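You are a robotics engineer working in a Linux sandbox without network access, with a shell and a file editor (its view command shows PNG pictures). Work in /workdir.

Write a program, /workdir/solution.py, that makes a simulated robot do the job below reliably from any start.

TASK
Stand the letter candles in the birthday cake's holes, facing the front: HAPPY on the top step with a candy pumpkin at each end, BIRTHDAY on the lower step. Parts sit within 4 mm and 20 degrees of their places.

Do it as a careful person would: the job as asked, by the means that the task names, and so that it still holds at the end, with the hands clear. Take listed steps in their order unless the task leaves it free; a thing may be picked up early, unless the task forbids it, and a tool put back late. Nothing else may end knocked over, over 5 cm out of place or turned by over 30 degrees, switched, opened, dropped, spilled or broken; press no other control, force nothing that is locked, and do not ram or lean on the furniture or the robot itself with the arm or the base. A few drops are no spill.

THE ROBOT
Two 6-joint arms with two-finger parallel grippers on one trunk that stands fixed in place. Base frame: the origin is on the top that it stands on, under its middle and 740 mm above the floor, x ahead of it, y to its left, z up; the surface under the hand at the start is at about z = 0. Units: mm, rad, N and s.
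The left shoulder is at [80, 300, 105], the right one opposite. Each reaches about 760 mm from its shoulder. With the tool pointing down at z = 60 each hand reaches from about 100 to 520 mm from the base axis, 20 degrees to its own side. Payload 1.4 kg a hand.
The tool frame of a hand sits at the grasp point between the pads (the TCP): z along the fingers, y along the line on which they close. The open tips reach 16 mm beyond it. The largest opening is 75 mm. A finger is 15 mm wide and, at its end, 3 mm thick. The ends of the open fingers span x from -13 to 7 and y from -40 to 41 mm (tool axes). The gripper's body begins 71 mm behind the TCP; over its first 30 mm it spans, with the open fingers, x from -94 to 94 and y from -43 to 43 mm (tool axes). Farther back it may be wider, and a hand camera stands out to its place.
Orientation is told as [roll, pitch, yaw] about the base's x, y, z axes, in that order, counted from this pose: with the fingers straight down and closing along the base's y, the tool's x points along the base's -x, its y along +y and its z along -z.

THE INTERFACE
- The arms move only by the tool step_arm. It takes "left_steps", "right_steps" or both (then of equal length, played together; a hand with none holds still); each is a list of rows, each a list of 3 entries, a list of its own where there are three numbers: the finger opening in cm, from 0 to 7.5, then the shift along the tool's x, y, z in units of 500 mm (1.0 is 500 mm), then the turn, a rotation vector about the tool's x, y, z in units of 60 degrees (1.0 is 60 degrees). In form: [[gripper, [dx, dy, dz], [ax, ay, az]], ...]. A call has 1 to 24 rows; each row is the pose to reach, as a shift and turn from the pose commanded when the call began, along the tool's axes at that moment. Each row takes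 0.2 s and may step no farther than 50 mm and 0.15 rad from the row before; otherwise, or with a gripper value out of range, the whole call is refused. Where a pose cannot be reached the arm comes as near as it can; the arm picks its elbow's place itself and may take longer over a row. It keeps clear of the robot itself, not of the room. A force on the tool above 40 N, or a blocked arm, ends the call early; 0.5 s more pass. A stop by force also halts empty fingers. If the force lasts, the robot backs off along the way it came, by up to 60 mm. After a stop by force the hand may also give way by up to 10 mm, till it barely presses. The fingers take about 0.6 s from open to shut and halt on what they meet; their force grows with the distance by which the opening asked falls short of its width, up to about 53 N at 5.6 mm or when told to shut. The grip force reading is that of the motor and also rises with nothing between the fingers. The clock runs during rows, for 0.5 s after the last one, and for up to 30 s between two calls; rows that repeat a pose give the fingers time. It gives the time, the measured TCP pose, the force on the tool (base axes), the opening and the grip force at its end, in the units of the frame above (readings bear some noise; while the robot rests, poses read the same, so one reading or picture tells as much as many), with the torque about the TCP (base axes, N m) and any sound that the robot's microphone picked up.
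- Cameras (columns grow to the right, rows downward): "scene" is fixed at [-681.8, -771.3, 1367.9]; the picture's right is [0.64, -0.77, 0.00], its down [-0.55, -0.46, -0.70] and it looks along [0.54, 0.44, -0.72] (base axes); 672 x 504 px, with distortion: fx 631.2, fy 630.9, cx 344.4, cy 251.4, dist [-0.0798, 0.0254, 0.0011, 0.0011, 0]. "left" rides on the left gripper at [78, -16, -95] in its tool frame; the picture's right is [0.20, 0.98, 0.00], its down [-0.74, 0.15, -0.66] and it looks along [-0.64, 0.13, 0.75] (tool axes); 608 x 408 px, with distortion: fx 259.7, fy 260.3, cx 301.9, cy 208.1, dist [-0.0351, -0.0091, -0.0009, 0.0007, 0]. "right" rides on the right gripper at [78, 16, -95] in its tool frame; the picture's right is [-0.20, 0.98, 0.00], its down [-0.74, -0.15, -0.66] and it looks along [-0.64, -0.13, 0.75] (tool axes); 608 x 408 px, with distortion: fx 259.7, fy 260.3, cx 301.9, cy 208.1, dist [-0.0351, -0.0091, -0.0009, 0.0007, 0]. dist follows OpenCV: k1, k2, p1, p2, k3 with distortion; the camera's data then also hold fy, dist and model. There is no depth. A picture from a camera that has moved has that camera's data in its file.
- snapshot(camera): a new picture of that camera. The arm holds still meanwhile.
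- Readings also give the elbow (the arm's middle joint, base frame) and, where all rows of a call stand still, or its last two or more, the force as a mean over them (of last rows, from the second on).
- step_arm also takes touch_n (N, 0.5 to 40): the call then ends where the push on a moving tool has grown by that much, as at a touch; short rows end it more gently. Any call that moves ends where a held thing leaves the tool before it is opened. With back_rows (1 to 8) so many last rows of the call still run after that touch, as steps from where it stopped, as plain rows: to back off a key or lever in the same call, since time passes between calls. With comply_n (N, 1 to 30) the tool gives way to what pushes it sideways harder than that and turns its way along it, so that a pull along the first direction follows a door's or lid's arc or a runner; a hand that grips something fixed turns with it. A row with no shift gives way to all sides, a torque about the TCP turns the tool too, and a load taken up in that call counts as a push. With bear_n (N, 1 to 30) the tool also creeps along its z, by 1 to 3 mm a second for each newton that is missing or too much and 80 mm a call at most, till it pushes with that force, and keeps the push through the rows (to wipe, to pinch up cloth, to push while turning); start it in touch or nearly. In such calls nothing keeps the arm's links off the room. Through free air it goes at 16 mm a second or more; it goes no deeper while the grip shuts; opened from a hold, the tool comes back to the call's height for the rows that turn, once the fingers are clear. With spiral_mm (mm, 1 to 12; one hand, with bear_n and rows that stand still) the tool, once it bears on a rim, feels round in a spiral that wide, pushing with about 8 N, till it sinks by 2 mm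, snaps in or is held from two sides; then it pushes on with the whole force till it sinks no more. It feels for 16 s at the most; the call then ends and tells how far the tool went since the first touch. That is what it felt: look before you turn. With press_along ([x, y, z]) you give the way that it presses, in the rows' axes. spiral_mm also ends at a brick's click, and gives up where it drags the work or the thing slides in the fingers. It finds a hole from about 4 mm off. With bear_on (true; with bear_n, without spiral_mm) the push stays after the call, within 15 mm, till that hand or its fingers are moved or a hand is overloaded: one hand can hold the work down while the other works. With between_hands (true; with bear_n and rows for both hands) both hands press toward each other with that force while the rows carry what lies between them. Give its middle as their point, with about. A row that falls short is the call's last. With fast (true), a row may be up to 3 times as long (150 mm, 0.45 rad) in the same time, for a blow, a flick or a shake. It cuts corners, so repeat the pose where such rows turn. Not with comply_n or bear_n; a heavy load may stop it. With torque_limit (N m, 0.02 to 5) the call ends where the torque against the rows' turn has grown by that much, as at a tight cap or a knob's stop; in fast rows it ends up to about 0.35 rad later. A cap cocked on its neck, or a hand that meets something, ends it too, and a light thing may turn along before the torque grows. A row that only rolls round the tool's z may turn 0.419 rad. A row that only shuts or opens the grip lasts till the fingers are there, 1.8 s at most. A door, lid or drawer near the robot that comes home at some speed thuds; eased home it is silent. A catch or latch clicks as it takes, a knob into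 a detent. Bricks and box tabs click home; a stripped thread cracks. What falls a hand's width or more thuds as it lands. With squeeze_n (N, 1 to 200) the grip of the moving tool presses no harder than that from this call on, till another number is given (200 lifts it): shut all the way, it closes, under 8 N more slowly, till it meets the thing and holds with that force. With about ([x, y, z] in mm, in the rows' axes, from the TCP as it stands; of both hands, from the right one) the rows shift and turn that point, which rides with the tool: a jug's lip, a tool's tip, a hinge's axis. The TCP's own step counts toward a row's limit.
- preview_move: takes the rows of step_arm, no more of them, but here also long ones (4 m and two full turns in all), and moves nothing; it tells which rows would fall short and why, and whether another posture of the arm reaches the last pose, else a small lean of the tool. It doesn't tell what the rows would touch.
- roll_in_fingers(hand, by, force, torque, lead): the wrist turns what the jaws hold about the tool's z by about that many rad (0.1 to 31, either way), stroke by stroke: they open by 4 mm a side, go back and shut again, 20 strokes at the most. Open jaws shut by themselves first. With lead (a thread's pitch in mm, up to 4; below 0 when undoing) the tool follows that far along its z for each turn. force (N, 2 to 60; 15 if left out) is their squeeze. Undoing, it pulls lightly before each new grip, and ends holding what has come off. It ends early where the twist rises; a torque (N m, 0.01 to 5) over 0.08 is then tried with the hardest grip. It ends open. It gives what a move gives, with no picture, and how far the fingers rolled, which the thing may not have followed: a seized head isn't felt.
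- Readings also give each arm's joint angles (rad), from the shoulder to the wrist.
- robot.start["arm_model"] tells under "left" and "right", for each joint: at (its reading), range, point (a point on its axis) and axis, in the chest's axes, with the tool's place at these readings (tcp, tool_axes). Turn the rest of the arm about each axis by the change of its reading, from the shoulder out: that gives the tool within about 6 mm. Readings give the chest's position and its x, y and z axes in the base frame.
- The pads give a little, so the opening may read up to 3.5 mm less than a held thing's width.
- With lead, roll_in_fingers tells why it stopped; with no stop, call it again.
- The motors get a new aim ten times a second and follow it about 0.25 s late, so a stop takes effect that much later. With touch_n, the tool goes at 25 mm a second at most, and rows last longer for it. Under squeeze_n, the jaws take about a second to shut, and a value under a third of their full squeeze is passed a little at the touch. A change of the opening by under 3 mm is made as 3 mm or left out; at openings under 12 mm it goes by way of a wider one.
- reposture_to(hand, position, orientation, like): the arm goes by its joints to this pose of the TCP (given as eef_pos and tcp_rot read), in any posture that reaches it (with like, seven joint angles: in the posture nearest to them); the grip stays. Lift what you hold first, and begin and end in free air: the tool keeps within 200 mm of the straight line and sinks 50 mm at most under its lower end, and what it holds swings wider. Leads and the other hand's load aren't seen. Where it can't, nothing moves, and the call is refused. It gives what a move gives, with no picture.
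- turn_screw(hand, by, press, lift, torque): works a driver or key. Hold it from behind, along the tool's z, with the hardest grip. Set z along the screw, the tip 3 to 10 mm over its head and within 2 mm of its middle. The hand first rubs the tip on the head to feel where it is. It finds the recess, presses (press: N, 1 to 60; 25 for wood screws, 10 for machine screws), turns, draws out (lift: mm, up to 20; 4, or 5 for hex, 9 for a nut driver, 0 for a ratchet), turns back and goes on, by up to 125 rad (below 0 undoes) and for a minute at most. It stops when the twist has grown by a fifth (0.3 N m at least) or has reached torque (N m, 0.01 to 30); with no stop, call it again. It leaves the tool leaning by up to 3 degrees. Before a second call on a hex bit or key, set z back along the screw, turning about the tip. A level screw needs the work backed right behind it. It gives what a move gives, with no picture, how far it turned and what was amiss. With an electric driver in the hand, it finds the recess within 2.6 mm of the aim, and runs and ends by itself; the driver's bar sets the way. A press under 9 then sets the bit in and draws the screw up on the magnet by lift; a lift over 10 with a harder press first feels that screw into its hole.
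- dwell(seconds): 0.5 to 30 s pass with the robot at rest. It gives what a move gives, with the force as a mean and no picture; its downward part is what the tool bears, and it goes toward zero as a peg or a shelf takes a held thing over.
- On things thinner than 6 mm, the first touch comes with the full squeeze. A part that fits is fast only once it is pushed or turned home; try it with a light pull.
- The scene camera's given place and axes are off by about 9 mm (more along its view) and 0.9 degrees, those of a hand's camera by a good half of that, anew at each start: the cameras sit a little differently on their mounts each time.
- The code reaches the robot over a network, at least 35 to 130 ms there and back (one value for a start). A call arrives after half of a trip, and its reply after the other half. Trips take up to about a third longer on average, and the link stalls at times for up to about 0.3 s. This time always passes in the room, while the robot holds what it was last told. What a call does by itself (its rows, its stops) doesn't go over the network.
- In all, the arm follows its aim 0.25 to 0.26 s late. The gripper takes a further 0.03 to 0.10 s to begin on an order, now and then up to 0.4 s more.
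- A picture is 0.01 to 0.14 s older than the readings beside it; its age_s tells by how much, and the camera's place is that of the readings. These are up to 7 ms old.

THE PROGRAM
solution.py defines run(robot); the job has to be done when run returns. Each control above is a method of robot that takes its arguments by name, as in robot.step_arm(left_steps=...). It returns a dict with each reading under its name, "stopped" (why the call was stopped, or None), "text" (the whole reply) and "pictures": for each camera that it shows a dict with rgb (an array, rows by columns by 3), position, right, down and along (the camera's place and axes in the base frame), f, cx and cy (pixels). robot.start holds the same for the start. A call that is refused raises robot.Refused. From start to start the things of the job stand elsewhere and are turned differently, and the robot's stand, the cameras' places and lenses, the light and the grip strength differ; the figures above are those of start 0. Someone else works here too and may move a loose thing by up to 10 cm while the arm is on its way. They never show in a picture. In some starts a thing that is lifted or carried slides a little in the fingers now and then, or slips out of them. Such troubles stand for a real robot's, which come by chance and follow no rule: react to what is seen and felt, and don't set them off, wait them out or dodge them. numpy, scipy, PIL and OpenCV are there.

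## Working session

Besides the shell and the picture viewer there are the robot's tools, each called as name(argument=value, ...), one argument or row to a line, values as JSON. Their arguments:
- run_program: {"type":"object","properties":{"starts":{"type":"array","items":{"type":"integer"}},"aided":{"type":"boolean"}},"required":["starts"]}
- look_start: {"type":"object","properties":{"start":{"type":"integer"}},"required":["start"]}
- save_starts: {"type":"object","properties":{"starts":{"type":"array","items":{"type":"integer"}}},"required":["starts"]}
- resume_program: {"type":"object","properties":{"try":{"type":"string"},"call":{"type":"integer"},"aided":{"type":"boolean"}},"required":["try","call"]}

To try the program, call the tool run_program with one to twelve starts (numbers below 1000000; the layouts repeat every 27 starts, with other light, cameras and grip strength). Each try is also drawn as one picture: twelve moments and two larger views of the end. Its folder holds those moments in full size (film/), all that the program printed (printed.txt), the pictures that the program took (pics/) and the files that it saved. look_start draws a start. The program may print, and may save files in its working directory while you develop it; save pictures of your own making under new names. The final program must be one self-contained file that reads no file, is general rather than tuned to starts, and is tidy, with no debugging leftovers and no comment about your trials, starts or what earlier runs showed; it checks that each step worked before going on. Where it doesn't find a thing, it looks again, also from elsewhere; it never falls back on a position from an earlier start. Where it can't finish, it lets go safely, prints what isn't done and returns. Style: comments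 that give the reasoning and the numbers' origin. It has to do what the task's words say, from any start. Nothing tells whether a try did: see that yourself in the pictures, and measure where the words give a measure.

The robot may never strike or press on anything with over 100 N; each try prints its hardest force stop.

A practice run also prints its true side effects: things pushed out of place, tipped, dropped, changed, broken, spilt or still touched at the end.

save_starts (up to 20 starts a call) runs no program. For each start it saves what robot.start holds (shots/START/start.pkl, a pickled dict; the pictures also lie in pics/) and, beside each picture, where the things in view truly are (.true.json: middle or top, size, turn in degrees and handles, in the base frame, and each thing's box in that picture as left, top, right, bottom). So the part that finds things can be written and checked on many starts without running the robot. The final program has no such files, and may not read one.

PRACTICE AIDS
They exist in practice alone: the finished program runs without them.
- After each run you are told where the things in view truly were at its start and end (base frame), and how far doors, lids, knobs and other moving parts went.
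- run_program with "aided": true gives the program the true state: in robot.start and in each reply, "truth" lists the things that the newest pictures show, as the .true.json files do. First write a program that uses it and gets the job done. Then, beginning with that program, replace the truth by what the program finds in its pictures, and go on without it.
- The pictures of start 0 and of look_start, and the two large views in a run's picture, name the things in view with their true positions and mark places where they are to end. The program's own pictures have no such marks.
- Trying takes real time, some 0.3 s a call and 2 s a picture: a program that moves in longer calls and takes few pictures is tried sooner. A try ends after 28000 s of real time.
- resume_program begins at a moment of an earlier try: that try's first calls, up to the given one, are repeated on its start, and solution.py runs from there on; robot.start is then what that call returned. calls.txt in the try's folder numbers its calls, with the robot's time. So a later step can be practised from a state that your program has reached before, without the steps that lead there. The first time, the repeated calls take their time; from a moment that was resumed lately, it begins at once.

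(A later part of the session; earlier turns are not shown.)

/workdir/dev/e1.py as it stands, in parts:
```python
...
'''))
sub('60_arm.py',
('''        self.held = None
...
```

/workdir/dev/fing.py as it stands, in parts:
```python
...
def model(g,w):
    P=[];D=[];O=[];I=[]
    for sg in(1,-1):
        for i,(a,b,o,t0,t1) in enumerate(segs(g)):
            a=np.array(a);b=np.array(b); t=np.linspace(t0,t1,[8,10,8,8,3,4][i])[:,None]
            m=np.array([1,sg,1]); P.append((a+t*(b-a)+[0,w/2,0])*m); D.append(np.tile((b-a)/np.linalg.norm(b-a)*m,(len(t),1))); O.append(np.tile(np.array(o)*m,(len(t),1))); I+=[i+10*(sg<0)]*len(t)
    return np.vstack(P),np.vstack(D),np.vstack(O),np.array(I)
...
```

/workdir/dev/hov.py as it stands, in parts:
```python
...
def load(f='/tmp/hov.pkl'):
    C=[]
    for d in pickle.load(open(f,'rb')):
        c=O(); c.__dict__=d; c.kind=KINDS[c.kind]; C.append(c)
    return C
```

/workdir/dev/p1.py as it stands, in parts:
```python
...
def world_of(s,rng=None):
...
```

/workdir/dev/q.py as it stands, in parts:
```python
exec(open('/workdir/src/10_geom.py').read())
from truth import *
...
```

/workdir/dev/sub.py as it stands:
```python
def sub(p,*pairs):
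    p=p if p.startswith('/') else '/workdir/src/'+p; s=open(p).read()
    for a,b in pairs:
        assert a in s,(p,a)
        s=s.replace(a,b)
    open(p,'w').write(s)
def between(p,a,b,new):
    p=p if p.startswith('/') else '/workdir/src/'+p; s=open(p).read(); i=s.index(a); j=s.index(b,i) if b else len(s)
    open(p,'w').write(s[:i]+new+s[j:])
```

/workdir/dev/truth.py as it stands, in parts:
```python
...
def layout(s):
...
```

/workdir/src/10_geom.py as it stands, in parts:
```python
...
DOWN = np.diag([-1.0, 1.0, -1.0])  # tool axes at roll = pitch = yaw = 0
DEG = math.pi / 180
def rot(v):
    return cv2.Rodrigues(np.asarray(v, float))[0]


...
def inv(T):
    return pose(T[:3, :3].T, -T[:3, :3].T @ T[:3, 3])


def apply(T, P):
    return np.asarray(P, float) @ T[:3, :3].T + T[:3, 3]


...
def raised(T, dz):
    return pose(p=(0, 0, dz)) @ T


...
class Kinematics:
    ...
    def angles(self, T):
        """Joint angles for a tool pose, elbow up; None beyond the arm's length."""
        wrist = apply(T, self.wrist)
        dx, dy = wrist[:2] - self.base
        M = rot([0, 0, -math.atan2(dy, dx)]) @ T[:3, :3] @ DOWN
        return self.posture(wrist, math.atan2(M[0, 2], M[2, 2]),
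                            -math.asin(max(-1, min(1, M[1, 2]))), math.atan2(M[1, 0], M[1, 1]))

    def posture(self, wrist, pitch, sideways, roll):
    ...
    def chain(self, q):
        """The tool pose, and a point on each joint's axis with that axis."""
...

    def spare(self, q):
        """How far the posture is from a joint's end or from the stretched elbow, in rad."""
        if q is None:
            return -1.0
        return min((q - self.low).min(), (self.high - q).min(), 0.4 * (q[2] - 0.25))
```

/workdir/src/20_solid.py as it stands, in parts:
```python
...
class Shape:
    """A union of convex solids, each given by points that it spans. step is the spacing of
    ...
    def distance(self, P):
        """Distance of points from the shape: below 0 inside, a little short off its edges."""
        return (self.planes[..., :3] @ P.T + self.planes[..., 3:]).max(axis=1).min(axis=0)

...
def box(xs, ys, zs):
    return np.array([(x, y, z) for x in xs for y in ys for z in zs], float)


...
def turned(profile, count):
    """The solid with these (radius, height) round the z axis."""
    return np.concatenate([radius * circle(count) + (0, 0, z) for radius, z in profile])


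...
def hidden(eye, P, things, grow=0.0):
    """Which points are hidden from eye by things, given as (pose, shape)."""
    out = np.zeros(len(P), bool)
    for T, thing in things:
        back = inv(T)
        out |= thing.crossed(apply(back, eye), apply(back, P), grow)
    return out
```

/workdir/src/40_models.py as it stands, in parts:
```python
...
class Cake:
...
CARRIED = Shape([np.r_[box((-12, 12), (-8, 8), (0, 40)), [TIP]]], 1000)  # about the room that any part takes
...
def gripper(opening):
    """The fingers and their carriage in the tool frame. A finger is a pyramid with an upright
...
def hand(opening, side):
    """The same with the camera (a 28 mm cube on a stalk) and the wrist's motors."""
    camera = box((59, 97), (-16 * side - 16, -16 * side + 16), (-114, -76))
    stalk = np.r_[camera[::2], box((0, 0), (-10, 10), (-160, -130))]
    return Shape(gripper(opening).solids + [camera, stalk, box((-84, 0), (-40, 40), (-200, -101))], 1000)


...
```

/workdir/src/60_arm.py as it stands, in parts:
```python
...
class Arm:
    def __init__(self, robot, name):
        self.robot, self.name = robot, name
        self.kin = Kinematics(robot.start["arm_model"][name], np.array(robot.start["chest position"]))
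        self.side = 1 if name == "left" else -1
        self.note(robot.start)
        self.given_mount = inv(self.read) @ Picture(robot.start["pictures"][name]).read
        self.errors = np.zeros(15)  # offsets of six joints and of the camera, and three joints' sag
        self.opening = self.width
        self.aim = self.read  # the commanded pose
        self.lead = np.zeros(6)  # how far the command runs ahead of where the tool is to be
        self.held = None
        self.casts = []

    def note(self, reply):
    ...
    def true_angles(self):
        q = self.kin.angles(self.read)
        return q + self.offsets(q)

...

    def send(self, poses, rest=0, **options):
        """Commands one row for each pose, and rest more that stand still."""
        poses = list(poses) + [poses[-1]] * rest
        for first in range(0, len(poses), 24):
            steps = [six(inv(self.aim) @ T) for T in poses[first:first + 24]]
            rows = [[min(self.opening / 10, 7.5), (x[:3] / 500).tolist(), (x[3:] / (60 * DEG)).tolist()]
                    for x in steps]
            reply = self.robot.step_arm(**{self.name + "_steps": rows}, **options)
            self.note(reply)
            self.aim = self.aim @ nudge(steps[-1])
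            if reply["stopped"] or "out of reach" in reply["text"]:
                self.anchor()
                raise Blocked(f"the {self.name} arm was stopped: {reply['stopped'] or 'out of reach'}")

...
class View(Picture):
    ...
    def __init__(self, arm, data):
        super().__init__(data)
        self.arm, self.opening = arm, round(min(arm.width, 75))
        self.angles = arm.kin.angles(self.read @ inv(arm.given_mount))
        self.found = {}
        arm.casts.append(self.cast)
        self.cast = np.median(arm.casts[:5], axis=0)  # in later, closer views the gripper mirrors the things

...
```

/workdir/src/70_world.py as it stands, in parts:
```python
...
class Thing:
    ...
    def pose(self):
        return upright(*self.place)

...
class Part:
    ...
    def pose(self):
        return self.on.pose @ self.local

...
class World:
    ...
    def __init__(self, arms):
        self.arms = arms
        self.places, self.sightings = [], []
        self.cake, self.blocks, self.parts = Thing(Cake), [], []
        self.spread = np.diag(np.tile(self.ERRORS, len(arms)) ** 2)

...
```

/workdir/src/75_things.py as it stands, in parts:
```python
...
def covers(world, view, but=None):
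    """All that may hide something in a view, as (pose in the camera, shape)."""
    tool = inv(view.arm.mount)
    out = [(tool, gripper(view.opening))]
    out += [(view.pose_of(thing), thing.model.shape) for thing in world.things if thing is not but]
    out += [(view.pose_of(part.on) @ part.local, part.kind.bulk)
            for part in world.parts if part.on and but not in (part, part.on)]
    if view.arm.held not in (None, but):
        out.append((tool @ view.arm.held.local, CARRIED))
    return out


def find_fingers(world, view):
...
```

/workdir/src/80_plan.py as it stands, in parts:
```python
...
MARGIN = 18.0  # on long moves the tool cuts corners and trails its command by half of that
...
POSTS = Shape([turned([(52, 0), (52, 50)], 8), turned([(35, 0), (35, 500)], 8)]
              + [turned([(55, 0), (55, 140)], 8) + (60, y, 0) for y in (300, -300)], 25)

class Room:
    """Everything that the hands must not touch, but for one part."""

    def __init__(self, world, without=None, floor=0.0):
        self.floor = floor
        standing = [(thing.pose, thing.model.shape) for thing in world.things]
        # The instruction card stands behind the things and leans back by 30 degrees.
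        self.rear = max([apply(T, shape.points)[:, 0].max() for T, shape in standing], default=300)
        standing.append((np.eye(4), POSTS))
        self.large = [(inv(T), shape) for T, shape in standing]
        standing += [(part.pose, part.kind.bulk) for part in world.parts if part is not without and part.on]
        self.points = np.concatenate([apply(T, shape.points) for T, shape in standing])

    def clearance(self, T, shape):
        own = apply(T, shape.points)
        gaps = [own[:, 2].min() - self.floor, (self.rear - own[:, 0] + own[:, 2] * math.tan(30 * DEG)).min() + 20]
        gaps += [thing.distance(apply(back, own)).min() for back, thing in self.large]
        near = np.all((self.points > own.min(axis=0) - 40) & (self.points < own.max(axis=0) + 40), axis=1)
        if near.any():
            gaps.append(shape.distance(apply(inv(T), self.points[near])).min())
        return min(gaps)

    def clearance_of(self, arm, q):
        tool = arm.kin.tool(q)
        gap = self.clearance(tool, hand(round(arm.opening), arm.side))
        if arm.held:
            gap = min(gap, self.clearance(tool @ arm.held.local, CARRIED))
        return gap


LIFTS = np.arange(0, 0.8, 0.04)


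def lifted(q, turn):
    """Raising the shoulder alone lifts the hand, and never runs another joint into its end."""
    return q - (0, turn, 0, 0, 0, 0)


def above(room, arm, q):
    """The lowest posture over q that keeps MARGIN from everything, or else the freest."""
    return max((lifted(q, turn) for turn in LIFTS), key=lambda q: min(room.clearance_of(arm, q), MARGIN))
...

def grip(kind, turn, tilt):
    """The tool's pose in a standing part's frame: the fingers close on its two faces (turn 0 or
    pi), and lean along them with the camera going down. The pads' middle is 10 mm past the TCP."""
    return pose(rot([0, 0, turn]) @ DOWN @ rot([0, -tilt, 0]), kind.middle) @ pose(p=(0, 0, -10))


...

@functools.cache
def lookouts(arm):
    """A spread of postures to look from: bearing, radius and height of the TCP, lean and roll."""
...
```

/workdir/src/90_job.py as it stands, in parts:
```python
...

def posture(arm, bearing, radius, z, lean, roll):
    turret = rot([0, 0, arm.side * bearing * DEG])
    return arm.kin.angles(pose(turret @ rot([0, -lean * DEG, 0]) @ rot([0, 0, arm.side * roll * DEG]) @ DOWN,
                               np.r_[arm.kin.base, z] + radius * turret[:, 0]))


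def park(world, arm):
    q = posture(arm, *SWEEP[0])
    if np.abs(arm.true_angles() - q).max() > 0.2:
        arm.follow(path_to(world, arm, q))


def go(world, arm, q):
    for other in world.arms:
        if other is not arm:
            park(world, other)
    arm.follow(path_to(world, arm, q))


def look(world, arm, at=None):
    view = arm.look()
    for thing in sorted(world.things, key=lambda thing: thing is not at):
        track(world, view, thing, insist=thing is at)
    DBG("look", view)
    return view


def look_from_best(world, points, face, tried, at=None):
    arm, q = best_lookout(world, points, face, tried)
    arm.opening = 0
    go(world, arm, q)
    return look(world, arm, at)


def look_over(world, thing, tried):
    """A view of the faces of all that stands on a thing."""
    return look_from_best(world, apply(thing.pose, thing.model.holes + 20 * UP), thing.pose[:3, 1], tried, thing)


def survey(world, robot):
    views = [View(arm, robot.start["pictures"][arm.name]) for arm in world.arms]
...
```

View /workdir/view/a.png

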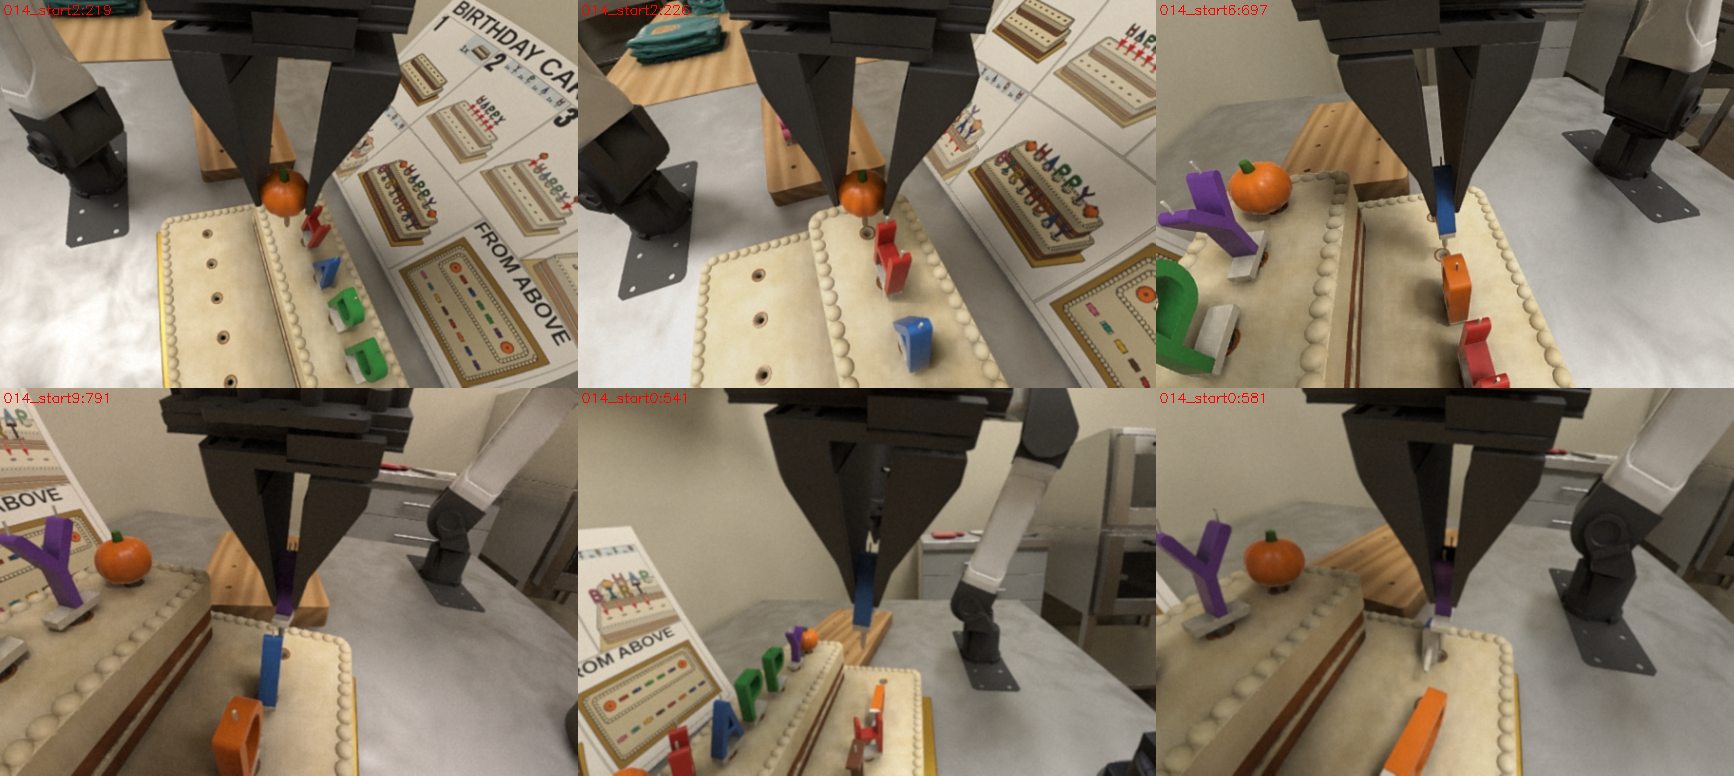

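```bash
cd /workdir; ls runs; ls runs/014_start6; cat dev/an.py dev/an3.py dev/truth.py; cat dev/mont.py
```

```text
003_start4
004_start0
005_start3
006_start15
007_start3
008_start0
009_start55
009_start56
009_start58
009_start61
009_start63
009_start65
010_start0
010_start19
011_start0
012_start0
013_start0
013_start19
014_start0
014_start10
014_start19
014_start2
014_start6
014_start9
calls.txt
film
film.png
log.pkl
notes.pkl
pics
printed.txt
solution.py
import pickle,sys,re,math,numpy as np
def holes():
    return np.array([(34*(i-3),42,104) for i in range(7)]+[(34*(i-3.5),-44,58) for i in range(8)],float)
def tr(r):
    return (r.get('truth') or []) if isinstance(r,dict) else []
def rel(c,p):
    a=math.radians(c['yaw']); d=np.array(p['centre'])-[c['centre'][0],c['centre'][1],0]
    return np.array([d[0]*math.cos(a)+d[1]*math.sin(a),-d[0]*math.sin(a)+d[1]*math.cos(a),d[2]])
for run in sys.argv[1:]:
    L=pickle.load(open(f'/workdir/runs/{run}/log.pkl','rb')); txt=open(f'/workdir/runs/{run}/printed.txt').read()
    moves=[(int(m[1]),m[2]) for m in re.finditer(r'\[(\d+)\] MOVE (.*)',txt)]
    print('==',run)
    z=52; cake=None; last={}
    ev={}
    for i,(n,k,r) in enumerate(L):
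        for t in tr(r):
            if 'cake' in t['name'] or 'block' in t['name']:
                s=(*t['centre'],t['yaw'])
                o=last.get(t['name'])
                if o is None or abs(s[2]-o[2])>=1 or max(abs(a-b) for a,b in zip(s,o))>=2:
                    if o: ev.setdefault(i,[]).append(f"{t['name'][:12]} {o}->{s}")
                    last[t['name']]=s
        if isinstance(r,dict) and r.get('stopped'): ev.setdefault(i,[]).append(r['stopped'][:100])
    for (a,m),(b,_) in zip(moves,moves[1:]+[(len(L),'')]):
        hole=int(m.split()[1]); kind=m.split()[2]; nm='pumpkin' if kind=='pumpkin' else f'letter {kind.lower()} '
        tgt=np.array([float(x) for x in re.search(r'\[(.*)\]',m)[1].split()]) if '[' in m else None
        s=''
        snaps=[i for i in range(a+1,min(b+1,len(L))) if L[i][0]=='snapshot']
        for i in snaps[-2:]:
            T=tr(L[i][2]); c=[t for t in T if 'cake' in t['name']]
            if c: cake=c[0]
            P=[t for t in T if nm in t['name']]
            if P and cake and 'cake' in m:
                p=min(P,key=lambda p:np.linalg.norm(rel(cake,p)[:2]-tgt[:2])); d=rel(cake,p)-tgt
                s+=f" |{i}: {d[0]:.0f},{d[1]:.0f},{d[2]:.0f} yaw{(p['yaw']-cake['yaw']+180)%360-180:.0f} tilt{p['tilt']}"
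            else: s+=f' |{i}: -'
        print(a,re.sub(r'\s+',' ',m.replace('hole ','').replace('cost ','c')),s)
        for i in range(a+1,b+1):
            for e in ev.get(i,[]): print('      !',i,e)
from boot import *
import re
def rel(c,p):
    return apply(inv(upright(c['centre'][0],c['centre'][1],c['yaw']*DEG)),p['centre'])
for run in sys.argv[1:]:
    L=pickle.load(open(f'/workdir/runs/{run}/log.pkl','rb')); txt=open(f'/workdir/runs/{run}/printed.txt').read()
    N=pickle.load(open(f'/workdir/runs/{run}/notes.pkl','rb'))
    print('==',run)
    for blk in txt.split('MOVE')[1:]:
        m=blk.split('\n')[0]; kind=m.split()[2]; nm='pumpkin' if kind=='pumpkin' else f'letter {kind.lower()} '
        if 'cake' not in m: continue
        d=re.search(r'\[(\d+)\] h19 (\[.*?\])',blk)
        if not d: continue
        tgt=np.array([float(x) for x in re.search(r'\[(.*)\]',m)[1].split()]); i=int(d[1])
        h=max(j for j in range(i) if L[j][0]=='snapshot')
        look=[n for n in N if n['what']=='look' and n['call']==h][0]; hold=[n for n in N if n['what']=='hold' and n['call']==h][0]
        def tru(i):
            T=L[i][2]['truth']; c=[t for t in T if 'cake' in t['name']]; P=[t for t in T if nm in t['name']]
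            if not c or not P: return None
            p=min(P,key=lambda p:np.linalg.norm(rel(c[0],p)[:2]-tgt[:2])); return rel(c[0],p)-tgt,p['tilt'],c[0]['centre'][2]
        a,b=tru(h),tru(i)
        if not a or not b or a[2]<52 or 'cake' not in look['found']: continue
        cz=3 if kind=='pumpkin' else 9
        est=lambda T: apply(inv(look['found']['cake'])@T,[0,0,cz])-tgt-a[0]
        g=inv(hold['mount'])@hold['local']
        q=re.findall(r'cake:(\d+/\d+)',blk)
        print(f"{h:4d} {kind[:4]:4s}",m.split()[5][0],m.split()[7].rjust(2),str(tgt[:2]).ljust(14),'true@hover',a[0].round(1),a[1],'err prior',est(g).round(1),'firm',est(hold['T']).round(1),'true@19',(b[0]-[0,0,cz+19]).round(1),b[1],'miss',d[2],q[-2] if len(q)>1 else '')
import json,pickle,numpy as np
def layout(s):
    T={}
    for k in (s%27,s%27+27):
        if k>39: continue
        for c in ['scene','left','right']:
            for t in json.load(open(f'/workdir/shots/{k}/pics/000_{c}.true.json'))['things']: T[(t['name'],tuple(t['centre']))]=t
    cake=[t for t in T.values() if 'cake' in t['name']][0]
    parts=[(t['name'].split()[1].upper() if 'letter' in t['name'] else '@',*t['centre'][:2],t['yaw']) for t in T.values() if 'letter' in t['name'] or 'pumpkin' in t['name']]
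    return (*cake['centre'][:2],cake['yaw']),parts
def start(s): return pickle.load(open(f'/workdir/shots/{s}/start.pkl','rb'))
import cv2,numpy as np,sys
def mont(ims,cols,out,scale=1,labels=None):
    ims=[cv2.resize(i,None,fx=scale,fy=scale,interpolation=cv2.INTER_CUBIC if scale>1 else cv2.INTER_AREA) for i in ims]
    h=max(i.shape[0] for i in ims); w=max(i.shape[1] for i in ims)
    rows=(len(ims)+cols-1)//cols
    M=np.zeros((rows*h,cols*w,3),np.uint8)
    for k,i in enumerate(ims):
        y,x=k//cols*h,k%cols*w; M[y:y+i.shape[0],x:x+i.shape[1]]=i
        if labels: cv2.putText(M,str(labels[k]),(x+3,y+14),0,0.45,(0,0,255),1)
    cv2.imwrite(out,M)
if __name__=='__main__':
    out,cols,scale=sys.argv[1],int(sys.argv[2]),float(sys.argv[3])
    fs=sys.argv[4:]
    mont([cv2.imread(f)[::-1,::-1] if 'scene' not in f and 'film' not in f else cv2.imread(f) for f in fs],cols,out,scale,[f.split('/')[-1] for f in fs])
```

View /workdir/runs/014_start6/film.png

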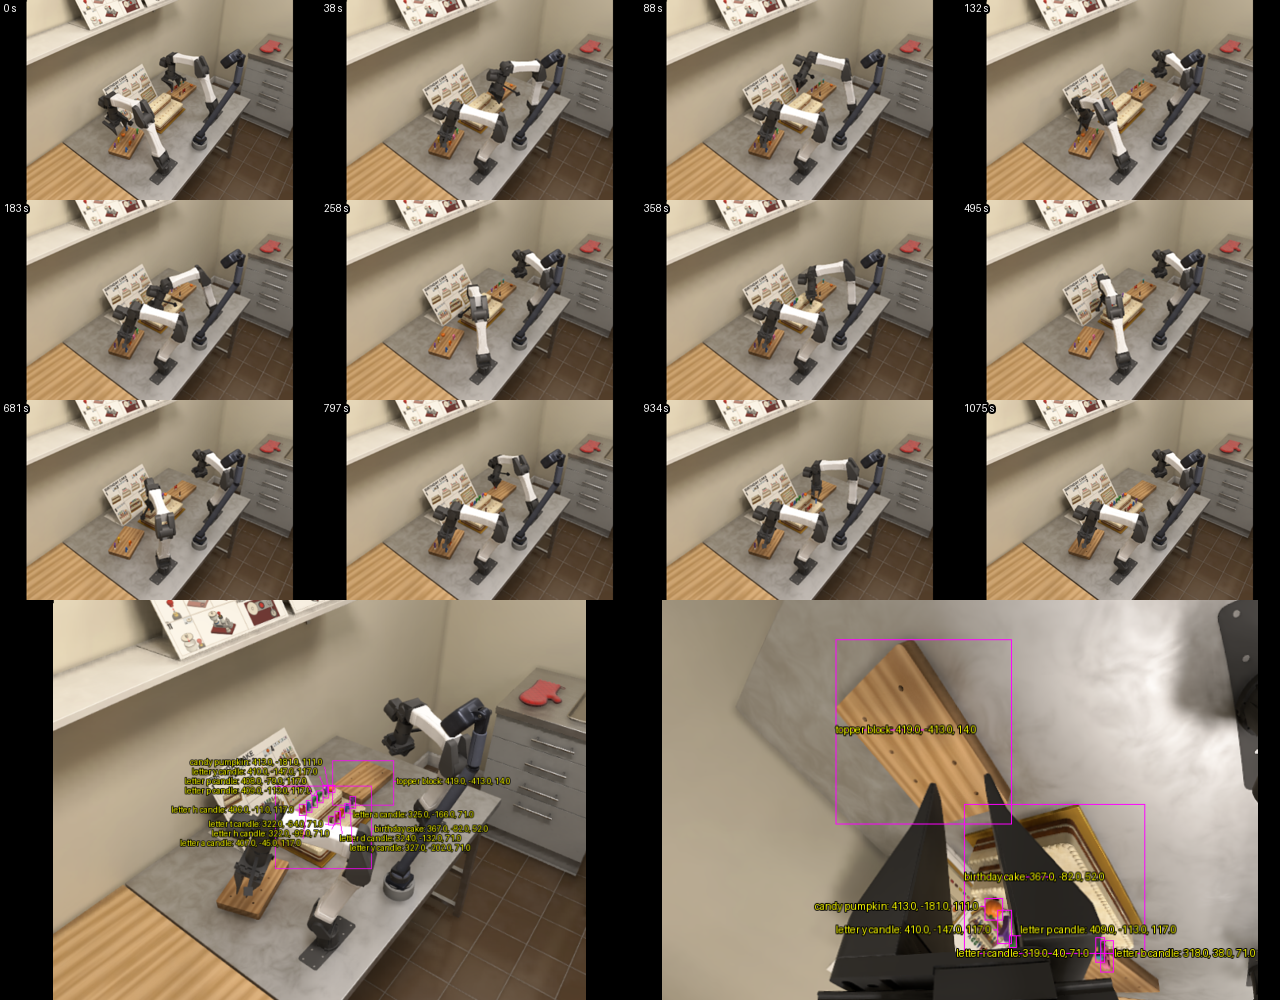

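```bash
cd /workdir; sed -n 1,60p runs/014_start6/printed.txt | cut -c1-200; python dev/an.py 014_start6; cd dev; python - <<'E'
from truth import *
for s in range(27):
    c,p=layout(s); print(s,c,end=' | ')
E
```

```text
[6] look left block:59/60@391,268,107
[8] look left block:53/53@390,268,107
[10] look left cake:216/230@372,-84,-89 block:60/61@391,271,107
[12] look left cake:195/211@372,-83,-89 block:62/62@391,272,107
[15] look right cake:107/113@370,-84,-89 block:70/72@417,-417,89
[17] look right cake:168/180@370,-85,-89
[19] look right cake:202/215@370,-85,-89 block:64/71@391,270,107
[21] look right cake:172/201@370,-86,-89 block:80/82@391,270,107
[24] look left block:75/76@391,270,107
[27] look right block:79/80@418,-417,90 cake:57/57@370,-86,-89
parts A0/175 pumpkin1/90 R2/-173 Y3/-169 P4/-171 B5/-177 D6/-175 A7/-175 I0/176 P1/176 H2/177 Y3/-168 pumpkin4/60 H6/170 T7/-174 places 3
left [-0.4 -0.3 -0.7 -1.2 -2.9 -4.4] [-3.4  1.4  1.4] [-0.7  0.1 -0.   0.2  0.2 -0.1]
right [ 0.1 -0.7 -0.2  0.  -1.8 -1.3] [-0.2 -4.6  6. ] [-0.2 -0.6 -0.1  0.6  0.2  0.3]
[27] MOVE hole 1 H cost 11.7 right tilt 32 cake [-68.  42. 108.] 0
[29] look right block:36/43@417,-416,89
    confirm H 79/81 [-0.7  0.9 -0.1] [-0.1  0.4  0.3]
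[36]  closed width 8.4 miss [-0.4  0.2 -0.5] y 0.4
[42] look right cake:40/40@370,-86,-89
    hold H firm 31/63 tip [ 0.2 -0.4 -0.3] rot [-0.2 -0.2 -0.3] slid 37/60 tip [ 2.7 -0.5  1.5] rot [-0.4 -5.3 -0.2]
[47] look right cake:35/35@369,-86,-89
    hold H firm 40/59 tip [-0.1 -0.1 -0. ] rot [-0.2  0.1 -0.1] slid 48/59 tip [-0.7  0.   1. ] rot [ 0.2  3.2 -0.4]
    hover shift [-0.1 -0.5 -1.1]
    [50] h22 [-0.4 -0.8  0.8] F [ 1.7  0.1 -0.4]
    [52] h19 [-0.7 -0.2 -1.9] F [-7.4 -3.6 -4.3]
    [53] h15 [1.  1.1 1.2] F [5.8 2.4 3.7]
    [54] h9 [0.4 0.8 1.7] F [8.1 2.9 2.6]
    [55] h5 [0.3 0.4 0.1] F [6.7 3.1 2.9]
    [56] h2 [-0.4  1.1  1.4] F [7.4 4.1 1.8]
[62] look right cake:25/25@370,-87,-89 block:57/57@391,269,107
    confirm H 66/79 [-0.1 -0.  -1.5] [-0.   0.4  0. ]
[62] MOVE hole 2 A cost 20.9 left tilt 20 cake [-119.  -44.   62.] -30
[65] look left block:38/38@392,269,107 cake:97/116@370,-87,-89
    confirm A 82/82 [ 0.8  0.4 -0.5] [ 0.5 -0.3  2. ]
[74]  closed width 8.4 miss [ 0.4 -0.6  1.8] y 0.3
[80] look left cake:110/115@370,-87,-89
    hold A firm 37/47 tip [-0.4 -0.4  0.6] rot [-0.3  0.6 -0. ] slid 36/47 tip [-0.9 -0.5  0.7] rot [-0.3  1.   0. ]
[85] look left cake:84/91@370,-86,-89
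    hold A firm 39/48 tip [-0.5  0.2 -0.1] rot [0.2 0.6 0.1] slid 36/48 tip [-1.1  0.2 -0.6] rot [0.  2.4 0. ]
    hover shift [-0.9 -0.3  0.7]
    [86] h22 [ 0.4 -0.1  0.8] F [ 5.4 -4.4  1. ]
    [87] h19 [0.4 0.6 0.2] F [ 5.4 -4.3  1.4]
    [88] h15 [ 0.4  0.5 -0.5] F [ 3.2 -3.7  2.1]
    [89] h9 [ 0.3 -0.8  0.1] F [ 3.7 -3.7  1.2]
    [90] h5 [-0.5 -0.7 -0.9] F [ 2.  -1.1  2.2]
    [91] h2 [-0.  -0.2 -1. ] F [ 1.7 -2.4  1.7]
[97] look left cake:80/80@370,-86,-89
    confirm A 81/84 [ 0.7 -0.5 -2.3] [ 1.7 -0.8 -0.2]
[97] MOVE hole 2 A cost 11.0 right tilt 26 cake [-34.  42. 108.] 0
[100] look right cake:75/80@370,-86,-89 block:76/83@391,270,107
    confirm A 80/82 [-0.6 -0.7  3.3] [ 0.1 -1.   1.1]
[107]  closed width 8.4 miss [-0.3 -0.1 -0.7] y 0.2
[115] look right cake:57/57@370,-86,-89
    hold A firm 30/57 tip [-0.5 -0.6  0.1] rot [-0.2  0.2 -0.2] slid 46/53 tip [ 0.4 -0.8  2.5] rot [-0.5 -1.4 -0.3]
[122] look right cake:44/44@370,-86,-89
    hold A firm 33/53 tip [0.2 0.  0. ] rot [ 0.1 -0.1 -0.1] slid 33/53 tip [ 0.3 -0.   0.1] rot [ 0.1 -0.  -0.1]
    hover shift [-0.3  0.8  0. ]
    [126] h22 [1.4 0.2 1.1] F [8.1 4.8 3.7]
    [129] h19 [ 0.3 -0.7 -1.1] F [-4.1 -1.6 -4.1]
    [130] h15 [ 0.4 -0.6 -0.8] F [6.7 4.3 3.8]
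    [131] h9 [ 0.3 -0.4  0.2] F [7.3 3.8 3.3]
== 014_start6
27 1 H c11.7 right tilt 32 cake [-68. 42. 108.] 0  |47: 2,0,37 yaw0 tilt4 |62: 1,-1,9 yaw0 tilt3
62 2 A c20.9 left tilt 20 cake [-119. -44. 62.] -30  |85: -2,2,35 yaw-30 tilt0 |97: -2,0,9 yaw-30 tilt3
97 2 A c11.0 right tilt 26 cake [-34. 42. 108.] 0  |122: 0,1,36 yaw-1 tilt1 |139: 1,-1,9 yaw0 tilt3
139 3 P c20.8 left tilt 20 cake [-119. -44. 62.] -30  |160: -2,2,32 yaw-30 tilt1 |176: -2,1,9 yaw-30 tilt5
176 3 P c10.8 right tilt 26 cake [ 0. 42. 108.] 0  |203: 1,1,36 yaw0 tilt1 |215: -2,0,9 yaw0 tilt4
215 4 P c21.6 right tilt 20 cake [ 51. -44. 62.] -150  |239: -2,0,35 yaw-150 tilt1 |251: 1,0,9 yaw-150 tilt3
251 4 P c11.7 right tilt 26 cake [ 34. 42. 108.] 0  |272: 2,1,35 yaw-1 tilt1 |284: -1,-1,9 yaw-1 tilt2
284 5 Y c21.6 right tilt 20 cake [ 68. 42. 108.] 0  |303: -1,-1,34 yaw0 tilt1 |319: -2,-0,9 yaw0 tilt4
319 0 pumpkin c18.6 left tilt 26 cake [-102. 42. 108.] -60  |339: -5,3,31 yaw38 tilt1 |352: -1,1,3 yaw37 tilt0
352 6 pumpkin c19.6 right tilt 20 cake [102. 42. 108.] 0  |378: -2,-1,31 yaw110 tilt0 |390: -0,-1,3 yaw110 tilt2
390 7 B c10.0 left tilt 20 cake [-119. -44. 62.] 0  |414: -3,2,36 yaw-1 tilt1 |426: -2,1,9 yaw-1 tilt3
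426 8 I c20.0 right tilt 20 cake [-51. -44. 62.] 60  |450: -2,-0,35 yaw61 tilt1 |462: -1,-0,9 yaw61 tilt1
462 8 I c10.0 left tilt 20 cake [-85. -44. 62.] 0  |485: -5,1,36 yaw0 tilt2 |499: -2,-0,9 yaw0 tilt3
499 9 R c10.0 left tilt 20 cake [-51. -44. 62.] 0  |521: -4,3,36 yaw0 tilt2 |533: -3,-0,9 yaw0 tilt5
533 10 T c10.7 right tilt 20 cake [-17. -44. 62.] 0  |553: 2,0,39 yaw0 tilt1 |566: 1,-0,9 yaw0 tilt4
566 11 H c14.6 right tilt 20 cake [ 17. -44. 62.] 0  |586: 1,0,39 yaw0 tilt0 |598: -2,-2,9 yaw0 tilt3
598 12 D c14.5 left tilt 26 cake [ 51. -44. 62.] 0  |621: -2,2,32 yaw0 tilt1 |634: -2,-1,9 yaw-1 tilt0
634 13 A c24.2 left tilt 38 cake [119. -44. 62.] 30  |657: -3,2,32 yaw31 tilt1 |672: -1,-0,9 yaw29 tilt2
672 13 A c11.7 right tilt 8 cake [ 85. -44. 62.] 0  |697: -2,-2,36 yaw0 tilt1 |710: -2,-1,9 yaw0 tilt2
710 14 Y c26.4 left tilt 14 block [-84. 40. 28.] 120  |731: - |744: -
744 14 Y c12.5 right tilt 38 cake [119. -44. 62.] 0  |773: 3,-0,36 yaw-1 tilt0 |785: -0,-0,9 yaw-1 tilt2
      ! 777 birthday cak (367.0, -82.0, 52.0, -88.0)->(367.0, -81.0, 50.0, -88.0)
      ! 778 birthday cak (367.0, -81.0, 50.0, -88.0)->(367.0, -81.0, 52.0, -88.0)
0 (266.0, -16.0, -91.0) | 1 (380.0, 25.0, -86.0) | 2 (222.0, 26.0, -93.0) | 3 (333.0, 19.0, -23.0) | 4 (327.0, 21.0, 90.0) | 5 (273.0, -28.0, -13.0) | 6 (367.0, -82.0, -88.0) | 7 (343.0, -14.0, 179.0) | 8 (326.0, 50.0, -16.0) | 9 (338.0, 119.0, -92.0) | 10 (284.0, 31.0, -90.0) | 11 (278.0, 11.0, -18.0) | 12 (178.0, 25.0, -90.0) | 13 (337.0, -101.0, -164.0) | 14 (332.0, -67.0, -87.0) | 15 (281.0, 8.0, -180.0) | 16 (295.0, 38.0, -92.0) | 17 (323.0, 22.0, -93.0) | 18 (223.0, -14.0, -90.0) | 19 (319.0, -20.0, -85.0) | 20 (236.0, -22.0, -174.0) | 21 (341.0, -122.0, -91.0) | 22 (289.0, -74.0, -87.0) | 23 (328.0, 91.0, -89.0) | 24 (279.0,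 -25.0, -91.0) | 25 (330.0, 71.0, -14.0) | 26 (284.0, -75.0, -93.0) | 
```

```bash
cd /workdir/dev; export OMP_NUM_THREADS=1; python - <<'E'
from p1 import *
L=pickle.load(open('/workdir/runs/014_start10/log.pkl','rb'))
w=world_of(10); a=w.arms[0]
print(a.kin.low,a.kin.high,a.kin.upper,a.kin.fore,a.kin.drop,a.kin.wrist,a.kin.base,a.kin.offset,a.kin.height)
for i,(n,k,r) in enumerate(L):
    if isinstance(r,dict) and 'out of reach' in r.get('text',''): print(i,n,list(k),r['text'][:700])
print(L[0][2]['arm_model']['left']['range'],L[0][2]['arm_model']['left']['at'])
for s in range(27):
    w=world_of(s); print(s,w.cake.place[:2].round(),[(b.place[:2].round().astype(int).tolist()) for b in w.blocks],end=' | ')
E
tail -c 3200 ../runs/014_start10/printed.txt | head -20 | cut -c1-200
```

```text
[-3.02 -1.54 -0.21 -4.44 -1.54 -2.06] [ 2.58  2.06  2.81 -1.37  1.54  2.06] 264.0303202285677 252.20140760907736 74.00606432295832 [ -43.99   -0.   -166.33] [ 59.9 299.9] 19.980990966416062 105.0
97 step_arm ['left_steps'] time_s: 174.3
left_eef_pos: [180.9, 264.8, 223.8]
left_tcp_rot: [0.825, -0.461, -1.763]
left_force: [-0.2, 1.0, 1.6]
left_ft_torque: [0.06, 0.07, -0.04]
left_width: 24.5
left_finger_force: 0.1
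left_joint angles: [0.414, -1.189, 0.0, 2.169, 1.251, 1.438, -1.079]
left_elbow: [-145.8, 390.0, 203.0]
left hand out of reach, approached as far as the arm can: row 9 (row 9: the arm can't take that pose from this posture; short by 7.0 mm and 0.035 rad)
right_eef_pos: [259.9, -435.1, 223.6]
right_tcp_rot: [-0.375, 0.031, 1.103]
right_force: [0.6, -0.2, 0.0]
right_ft_torque: [0.05, -0.08, -0.04]
right_width: 23.4
right_finger_force: 0.0
right_joint angles: [-0.367, -0.391, 0.0, 1.808, 1.353, 1.637, -1.
[[-2.58309, 3.01942], [-1.53589, 2.05949], [0.0, 0.0], [0.03491, 3.05433], [-1.53589, 1.53589], [0.03491, 3.10669], [-2.05949, 2.05949]] [0.00401, 0.42935, 0.0, 1.32156, 1.38213, 1.56416, 0.01396]
0 [266. -16.] [[316, 286], [322, -336]] | 1 [380.  25.] [[371, 371], [395, -308]] | 2 [222.  26.] [[275, 377], [267, -283]] | 3 [333.  19.] [[377, 342], [369, -302]] | 4 [327.  21.] [[379, 364], [386, -307]] | 5 [273. -28.] [[310, 310], [313, -354]] | 6 [367. -82.] [[384, 274], [418, -413]] | 7 [343. -14.] [[401, 312], [355, -340]] | 8 [326.  50.] [[379, 344], [384, -313]] | 9 [338. 119.] [[361, 474], [356, -206]] | 10 [284.  31.] [[260, 341], [273, -301]] | 11 [278.  11.] [[390, 368], [404, -293]] | 12 [178.  25.] [[212, 373], [235, -299]] | 13 [ 337. -101.] [[363, 200], [382, -450]] | 14 [332. -67.] [[411, 262], [339, -395]] | 15 [281.   8.] [[316, 336], [330, -313]] | 16 [295.  38.] [[312, 369], [325, -312]] | 17 [323.  22.] [[377, 368], [407, -315]] | 18 [223. -14.] [[273, 326], [244, -335]] | 19 [319. -20.] [[390, 310], [376, -367]] | 20 [236. -22.] [[306, 277], [286, -413]] | 21 [ 341. -122.] [[393, 197], [357, -463]] | 22 [289. -74.] [[352, 262], [341, -413]] | 23 [328.  91.] [[409, 428], [383, -235]] | 24 [279. -25.] [[333, 321], [345, -342]] | 25 [330.  71.] [[369, 388],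 [391, -263]] | 26 [284. -75.] [[361, 270], [320, -403]] | ne 1431, in overlook
    go(world, arm, above(room, arm, arm.kin.angles(T)))
    ~~^^^^^^^^^^^^^^^^^^^^^^^^^^^^^^^^^^^^^^^^^^^^^^^^^
  File "solution.py", line 1371, in go
    arm.follow(path_to(world, arm, q))
    ~~~~~~~~~~^^^^^^^^^^^^^^^^^^^^^^^^
  File "solution.py", line 711, in follow
    self.send(rows[1:] + poses[-1:], rest=2)
    ~~~~~~~~~^^^^^^^^^^^^^^^^^^^^^^^^^^^^^^^
  File "solution.py", line 700, in send
    raise Blocked(f"the {self.name} arm was stopped: {reply['stopped'] or 'out of reach'}")
<run_path>.Blocked: the left arm was stopped: out of reach

calls 99 real 207 cpu 41
                                                                                                                                                                                                        
```

```bash
cd /workdir/dev; cp -r ../src ../src_old14; export OMP_NUM_THREADS=1; python - <<'E'
from sub import *
between('10_geom.py','    def spare(self, q):',None,'''    def radius(self, q):
        """Of the wrist from the turret's axis. Near that axis the turret can't follow the tool."""
        upper, fore, hand = np.sin(np.cumsum(q[1:4]))
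        return self.offset + self.upper * upper + self.fore * fore - self.drop * hand

    def spare(self, q):
        """How far the posture is from a joint's end, the stretched elbow or the turret's axis, in rad."""
        if q is None:
            return -1.0
        return min((q - self.low).min(), (self.high - q).min(), 0.4 * (q[2] - 0.25), (self.radius(q) - 50) / 300)
''')
sub('40_models.py',('''    return Shape(gripper(opening).solids + [camera, stalk, box((-84, 0), (-40, 40), (-200, -101))], 1000)
''','''    return Shape(gripper(opening).solids + [camera, stalk, box((-84, 0), (-40, 40), (-200, -101))], 40)


@functools.cache
def limb(length):
    """A link of an arm along z, with the motors at its ends."""
    return Shape([turned([(30, -45), (52, -20), (52, length + 20), (30, length + 45)], 8)], 40)
'''))
sub('60_arm.py',('''    def send(self, poses''','''    def body(self, q):
        """The upper arm, the forearm, the hand and its load in a posture, as (pose, shape)."""
        tool, points, axes = self.kin.chain(q)
        solids = []
        for a, b in zip(points[1:3], points[2:4]):
            length = np.linalg.norm(b - a)
            along = (b - a) / length
            solids.append((pose(np.c_[np.cross(axes[1], along), axes[1], along], a), limb(round(length))))
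        solids.append((tool, hand(round(self.opening), self.side)))
        return solids + [(tool @ part.local, CARRIED) for part in [self.held] if part]

    def send(self, poses'''),
('''        self.held = None
''','''        self.held = None
        self.other = None  # the second arm
'''))
sub('70_world.py',('''        self.arms = arms
''','''        self.arms = arms
        arms[0].other, arms[1].other = arms[::-1]
'''))
sub('75_things.py',('''    if view.arm.held not in (None, but):
        out.append((tool @ view.arm.held.local, CARRIED))
    return out
''','''    if view.arm.held not in (None, but):
        out.append((tool @ view.arm.held.local, CARRIED))
    back = inv(view.camera)
    return out + [(back @ T, shape) for T, shape in view.other_arm]
'''))
sub('60_arm.py',('''        self.found = {}
''','''        self.other_arm = arm.other.body(arm.other.true_angles())
        self.found = {}
'''))
between('80_plan.py','class Room:','def grip(kind','''class Room:
    """Everything that an arm must not touch, but for one part. others are further (pose, shape)."""

    def __init__(self, world, without=None, others=()):
        standing = [(thing.pose, thing.model.shape) for thing in world.things]
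        # The instruction card stands behind the things and leans back by 30 degrees.
        self.rear = max([apply(T, shape.points)[:, 0].max() for T, shape in standing], default=300)
        standing += [(np.eye(4), POSTS), *others]
        self.large = [(inv(T), shape) for T, shape in standing]
        standing += [(part.pose, part.kind.bulk) for part in world.parts if part is not without and part.on]
        self.points = np.concatenate([apply(T, shape.points) for T, shape in standing])

    def clearance(self, T, shape):
        own = apply(T, shape.points)
        gaps = [own[:, 2].min(), (self.rear - own[:, 0] + own[:, 2] * math.tan(30 * DEG)).min() + 20]
        gaps += [thing.distance(apply(back, own)).min() for back, thing in self.large]
        near = np.all((self.points > own.min(axis=0) - 40) & (self.points < own.max(axis=0) + 40), axis=1)
        if near.any():
            gaps.append(shape.distance(apply(inv(T), self.points[near])).min())
        return min(gaps)

    def clearance_of(self, arm, q):
        """From the forearm on; the upper arm stays over its own pedestal."""
        return min(self.clearance(T, shape) for T, shape in arm.body(q)[1:])


def room_for(world, arm):
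    return Room(world, others=arm.other.body(arm.other.true_angles()))


def way_up(arm, q, height):
    """Postures about 5 mm apart, from q until the hand and its load are MARGIN over a height.
    The tool rises straight while the wrist allows it. Then the shoulder lifts it, or the elbow
    where that would draw the wrist too near the turret."""
    way = [q]
    while len(way) < 70 and min(apply(T, shape.points)[:, 2].min() for T, shape in arm.body(q)[2:]) < height + MARGIN:
        tool = arm.kin.tool(q)
        if arm.spare(raised(tool, 5)) > min(0.03, arm.spare(tool) - 0.003):
            q = arm.kin.angles(raised(tool, 5))
        else:
            q = q - 0.015 * np.eye(6)[1 if arm.kin.radius(q) > 80 else 2]
        way.append(q)
    return np.array(way)


def path_to(room, arm, start, goal):
    """Up, across and down again, or None. The way across lies over the height of the decorated
    cake everywhere, since things may be moved meanwhile."""
    up, down = way_up(arm, start, Cake.height), way_up(arm, goal, Cake.height)

    def free(path, end):
        needed = min(MARGIN, room.clearance_of(arm, end)) - MARGIN / 2
        return all(room.clearance_of(arm, q) > needed for q in path)

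    if not (free(up[::3], start) and free(down[::3], goal)):
        return None
    tighter = min(up[-1], down[-1], key=lambda q: room.clearance_of(arm, q))
    arch = np.outer(np.sin(np.linspace(0, math.pi, 121)), (0, 0.6, 0.5, 0, 0, 0))
    for rise in (0, 0.1, 0.2, 0.35):
        for across in (np.linspace(up[-1], down[-1], 121), arm.kin.between(up[-1], down[-1], 121)):  # a swing, or straight
            across = across - rise * arch
            if all(len(way_up(arm, q, Cake.height - MARGIN / 2)) == 1 and arm.kin.radius(q) > 40
                   for q in across[::6]) and free(across[::4], tighter):
                return np.r_[up, across, down[::-1]]
    return None


''')
between('80_plan.py','@functools.cache\ndef lookouts',None,'''def posture(arm, bearing, radius, z, lean, roll):
    """From the TCP's bearing (degrees, outward), radius and height, and the tool's lean and roll."""
    turret = rot([0, 0, arm.side * bearing * DEG])
    return arm.kin.angles(pose(turret @ rot([0, -lean * DEG, 0]) @ rot([0, 0, arm.side * roll * DEG]) @ DOWN,
                               np.r_[arm.kin.base, z] + radius * turret[:, 0]))


@functools.cache
def postures_to_look(arm):
    """A spread of postures with room at every joint, and the base's pose in the camera at each."""
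    postures = [posture(arm, *stand) for stand in itertools.product(
        range(-100, 76, 10), range(130, 620, 50), (130, 190, 250), range(5, 66, 15), range(-120, 121, 30))]
    postures = [q for q in postures if arm.kin.spare(q) > 0.12 and q[1] > -35 * DEG]
    return np.array(postures), np.array([inv(arm.kin.tool(q) @ arm.given_mount) for q in postures])


def lookouts(room, arm, points, face, tried, screens):
    """Postures, as (worth, posture, the camera's place), that show the points large and nearly
    along +-face past the screens, well away from the places that were tried. Best first."""
    postures, backs = postures_to_look(arm)
    P = np.einsum("nij,kj->nki", backs[:, :3, :3], points) + backs[:, None, :3, 3]
    x, y = P[..., 0] / P[..., 2], P[..., 1] / P[..., 2]
    # Well inside the picture, and off the wedge that the shut fingers fill below its middle
    shown = (P[..., 2] > 0) & (np.abs(x) < 0.9) & (np.abs(y) < 0.58) & (y < 1.2 * np.abs(x) - 0.18)
    far = np.linalg.norm(P, axis=2)
    along = np.abs(np.einsum("nij,j,nki->nk", backs[:, :3, :3], face, P)) / far
    worth = shown * (0.4 + along) / np.maximum(far, 190)
    eyes = -np.einsum("nij,ni->nj", backs[:, :3, :3], backs[:, :3, 3])
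    for eye in tried:
        worth *= np.clip(np.linalg.norm(eyes - eye, axis=1, keepdims=True) / 120, 0, 1)
    options = []
    for k in np.argsort(-worth.mean(axis=1))[:1500]:
        options.sort(key=lambda option: -option[0])
        while options and options[0][0] >= worth[k].mean():
            yield options.pop(0)
        seen = np.mean(worth[k] * ~hidden(eyes[k], points, screens)) * np.mean(shown[k])
        if seen > 0 and room.clearance_of(arm, postures[k]) > 2 * MARGIN:
            options.append((seen, postures[k], eyes[k]))
    yield from options
''')
E
sed -n 1,12p ../src/80_plan.py
```

```text
# --------------------------------------------------------------------------------------
# Planning: what is in the way, paths, and which grips take a part to its hole
# --------------------------------------------------------------------------------------

HOVER = SPIKE + 13  # the lift at which a spike, or the fingers' ends, are well clear
MARGIN = 18.0  # on long moves the tool cuts corners and trails its command by half of that
TILTS = np.array([0, 8, 14, 20, 26, 32, 38]) * DEG
# The robot's camera pole and the arms' pedestals
POSTS = Shape([turned([(52, 0), (52, 50)], 8), turned([(35, 0), (35, 500)], 8)]
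              + [turned([(55, 0), (55, 140)], 8) + (60, y, 0) for y in (300, -300)], 25)
```

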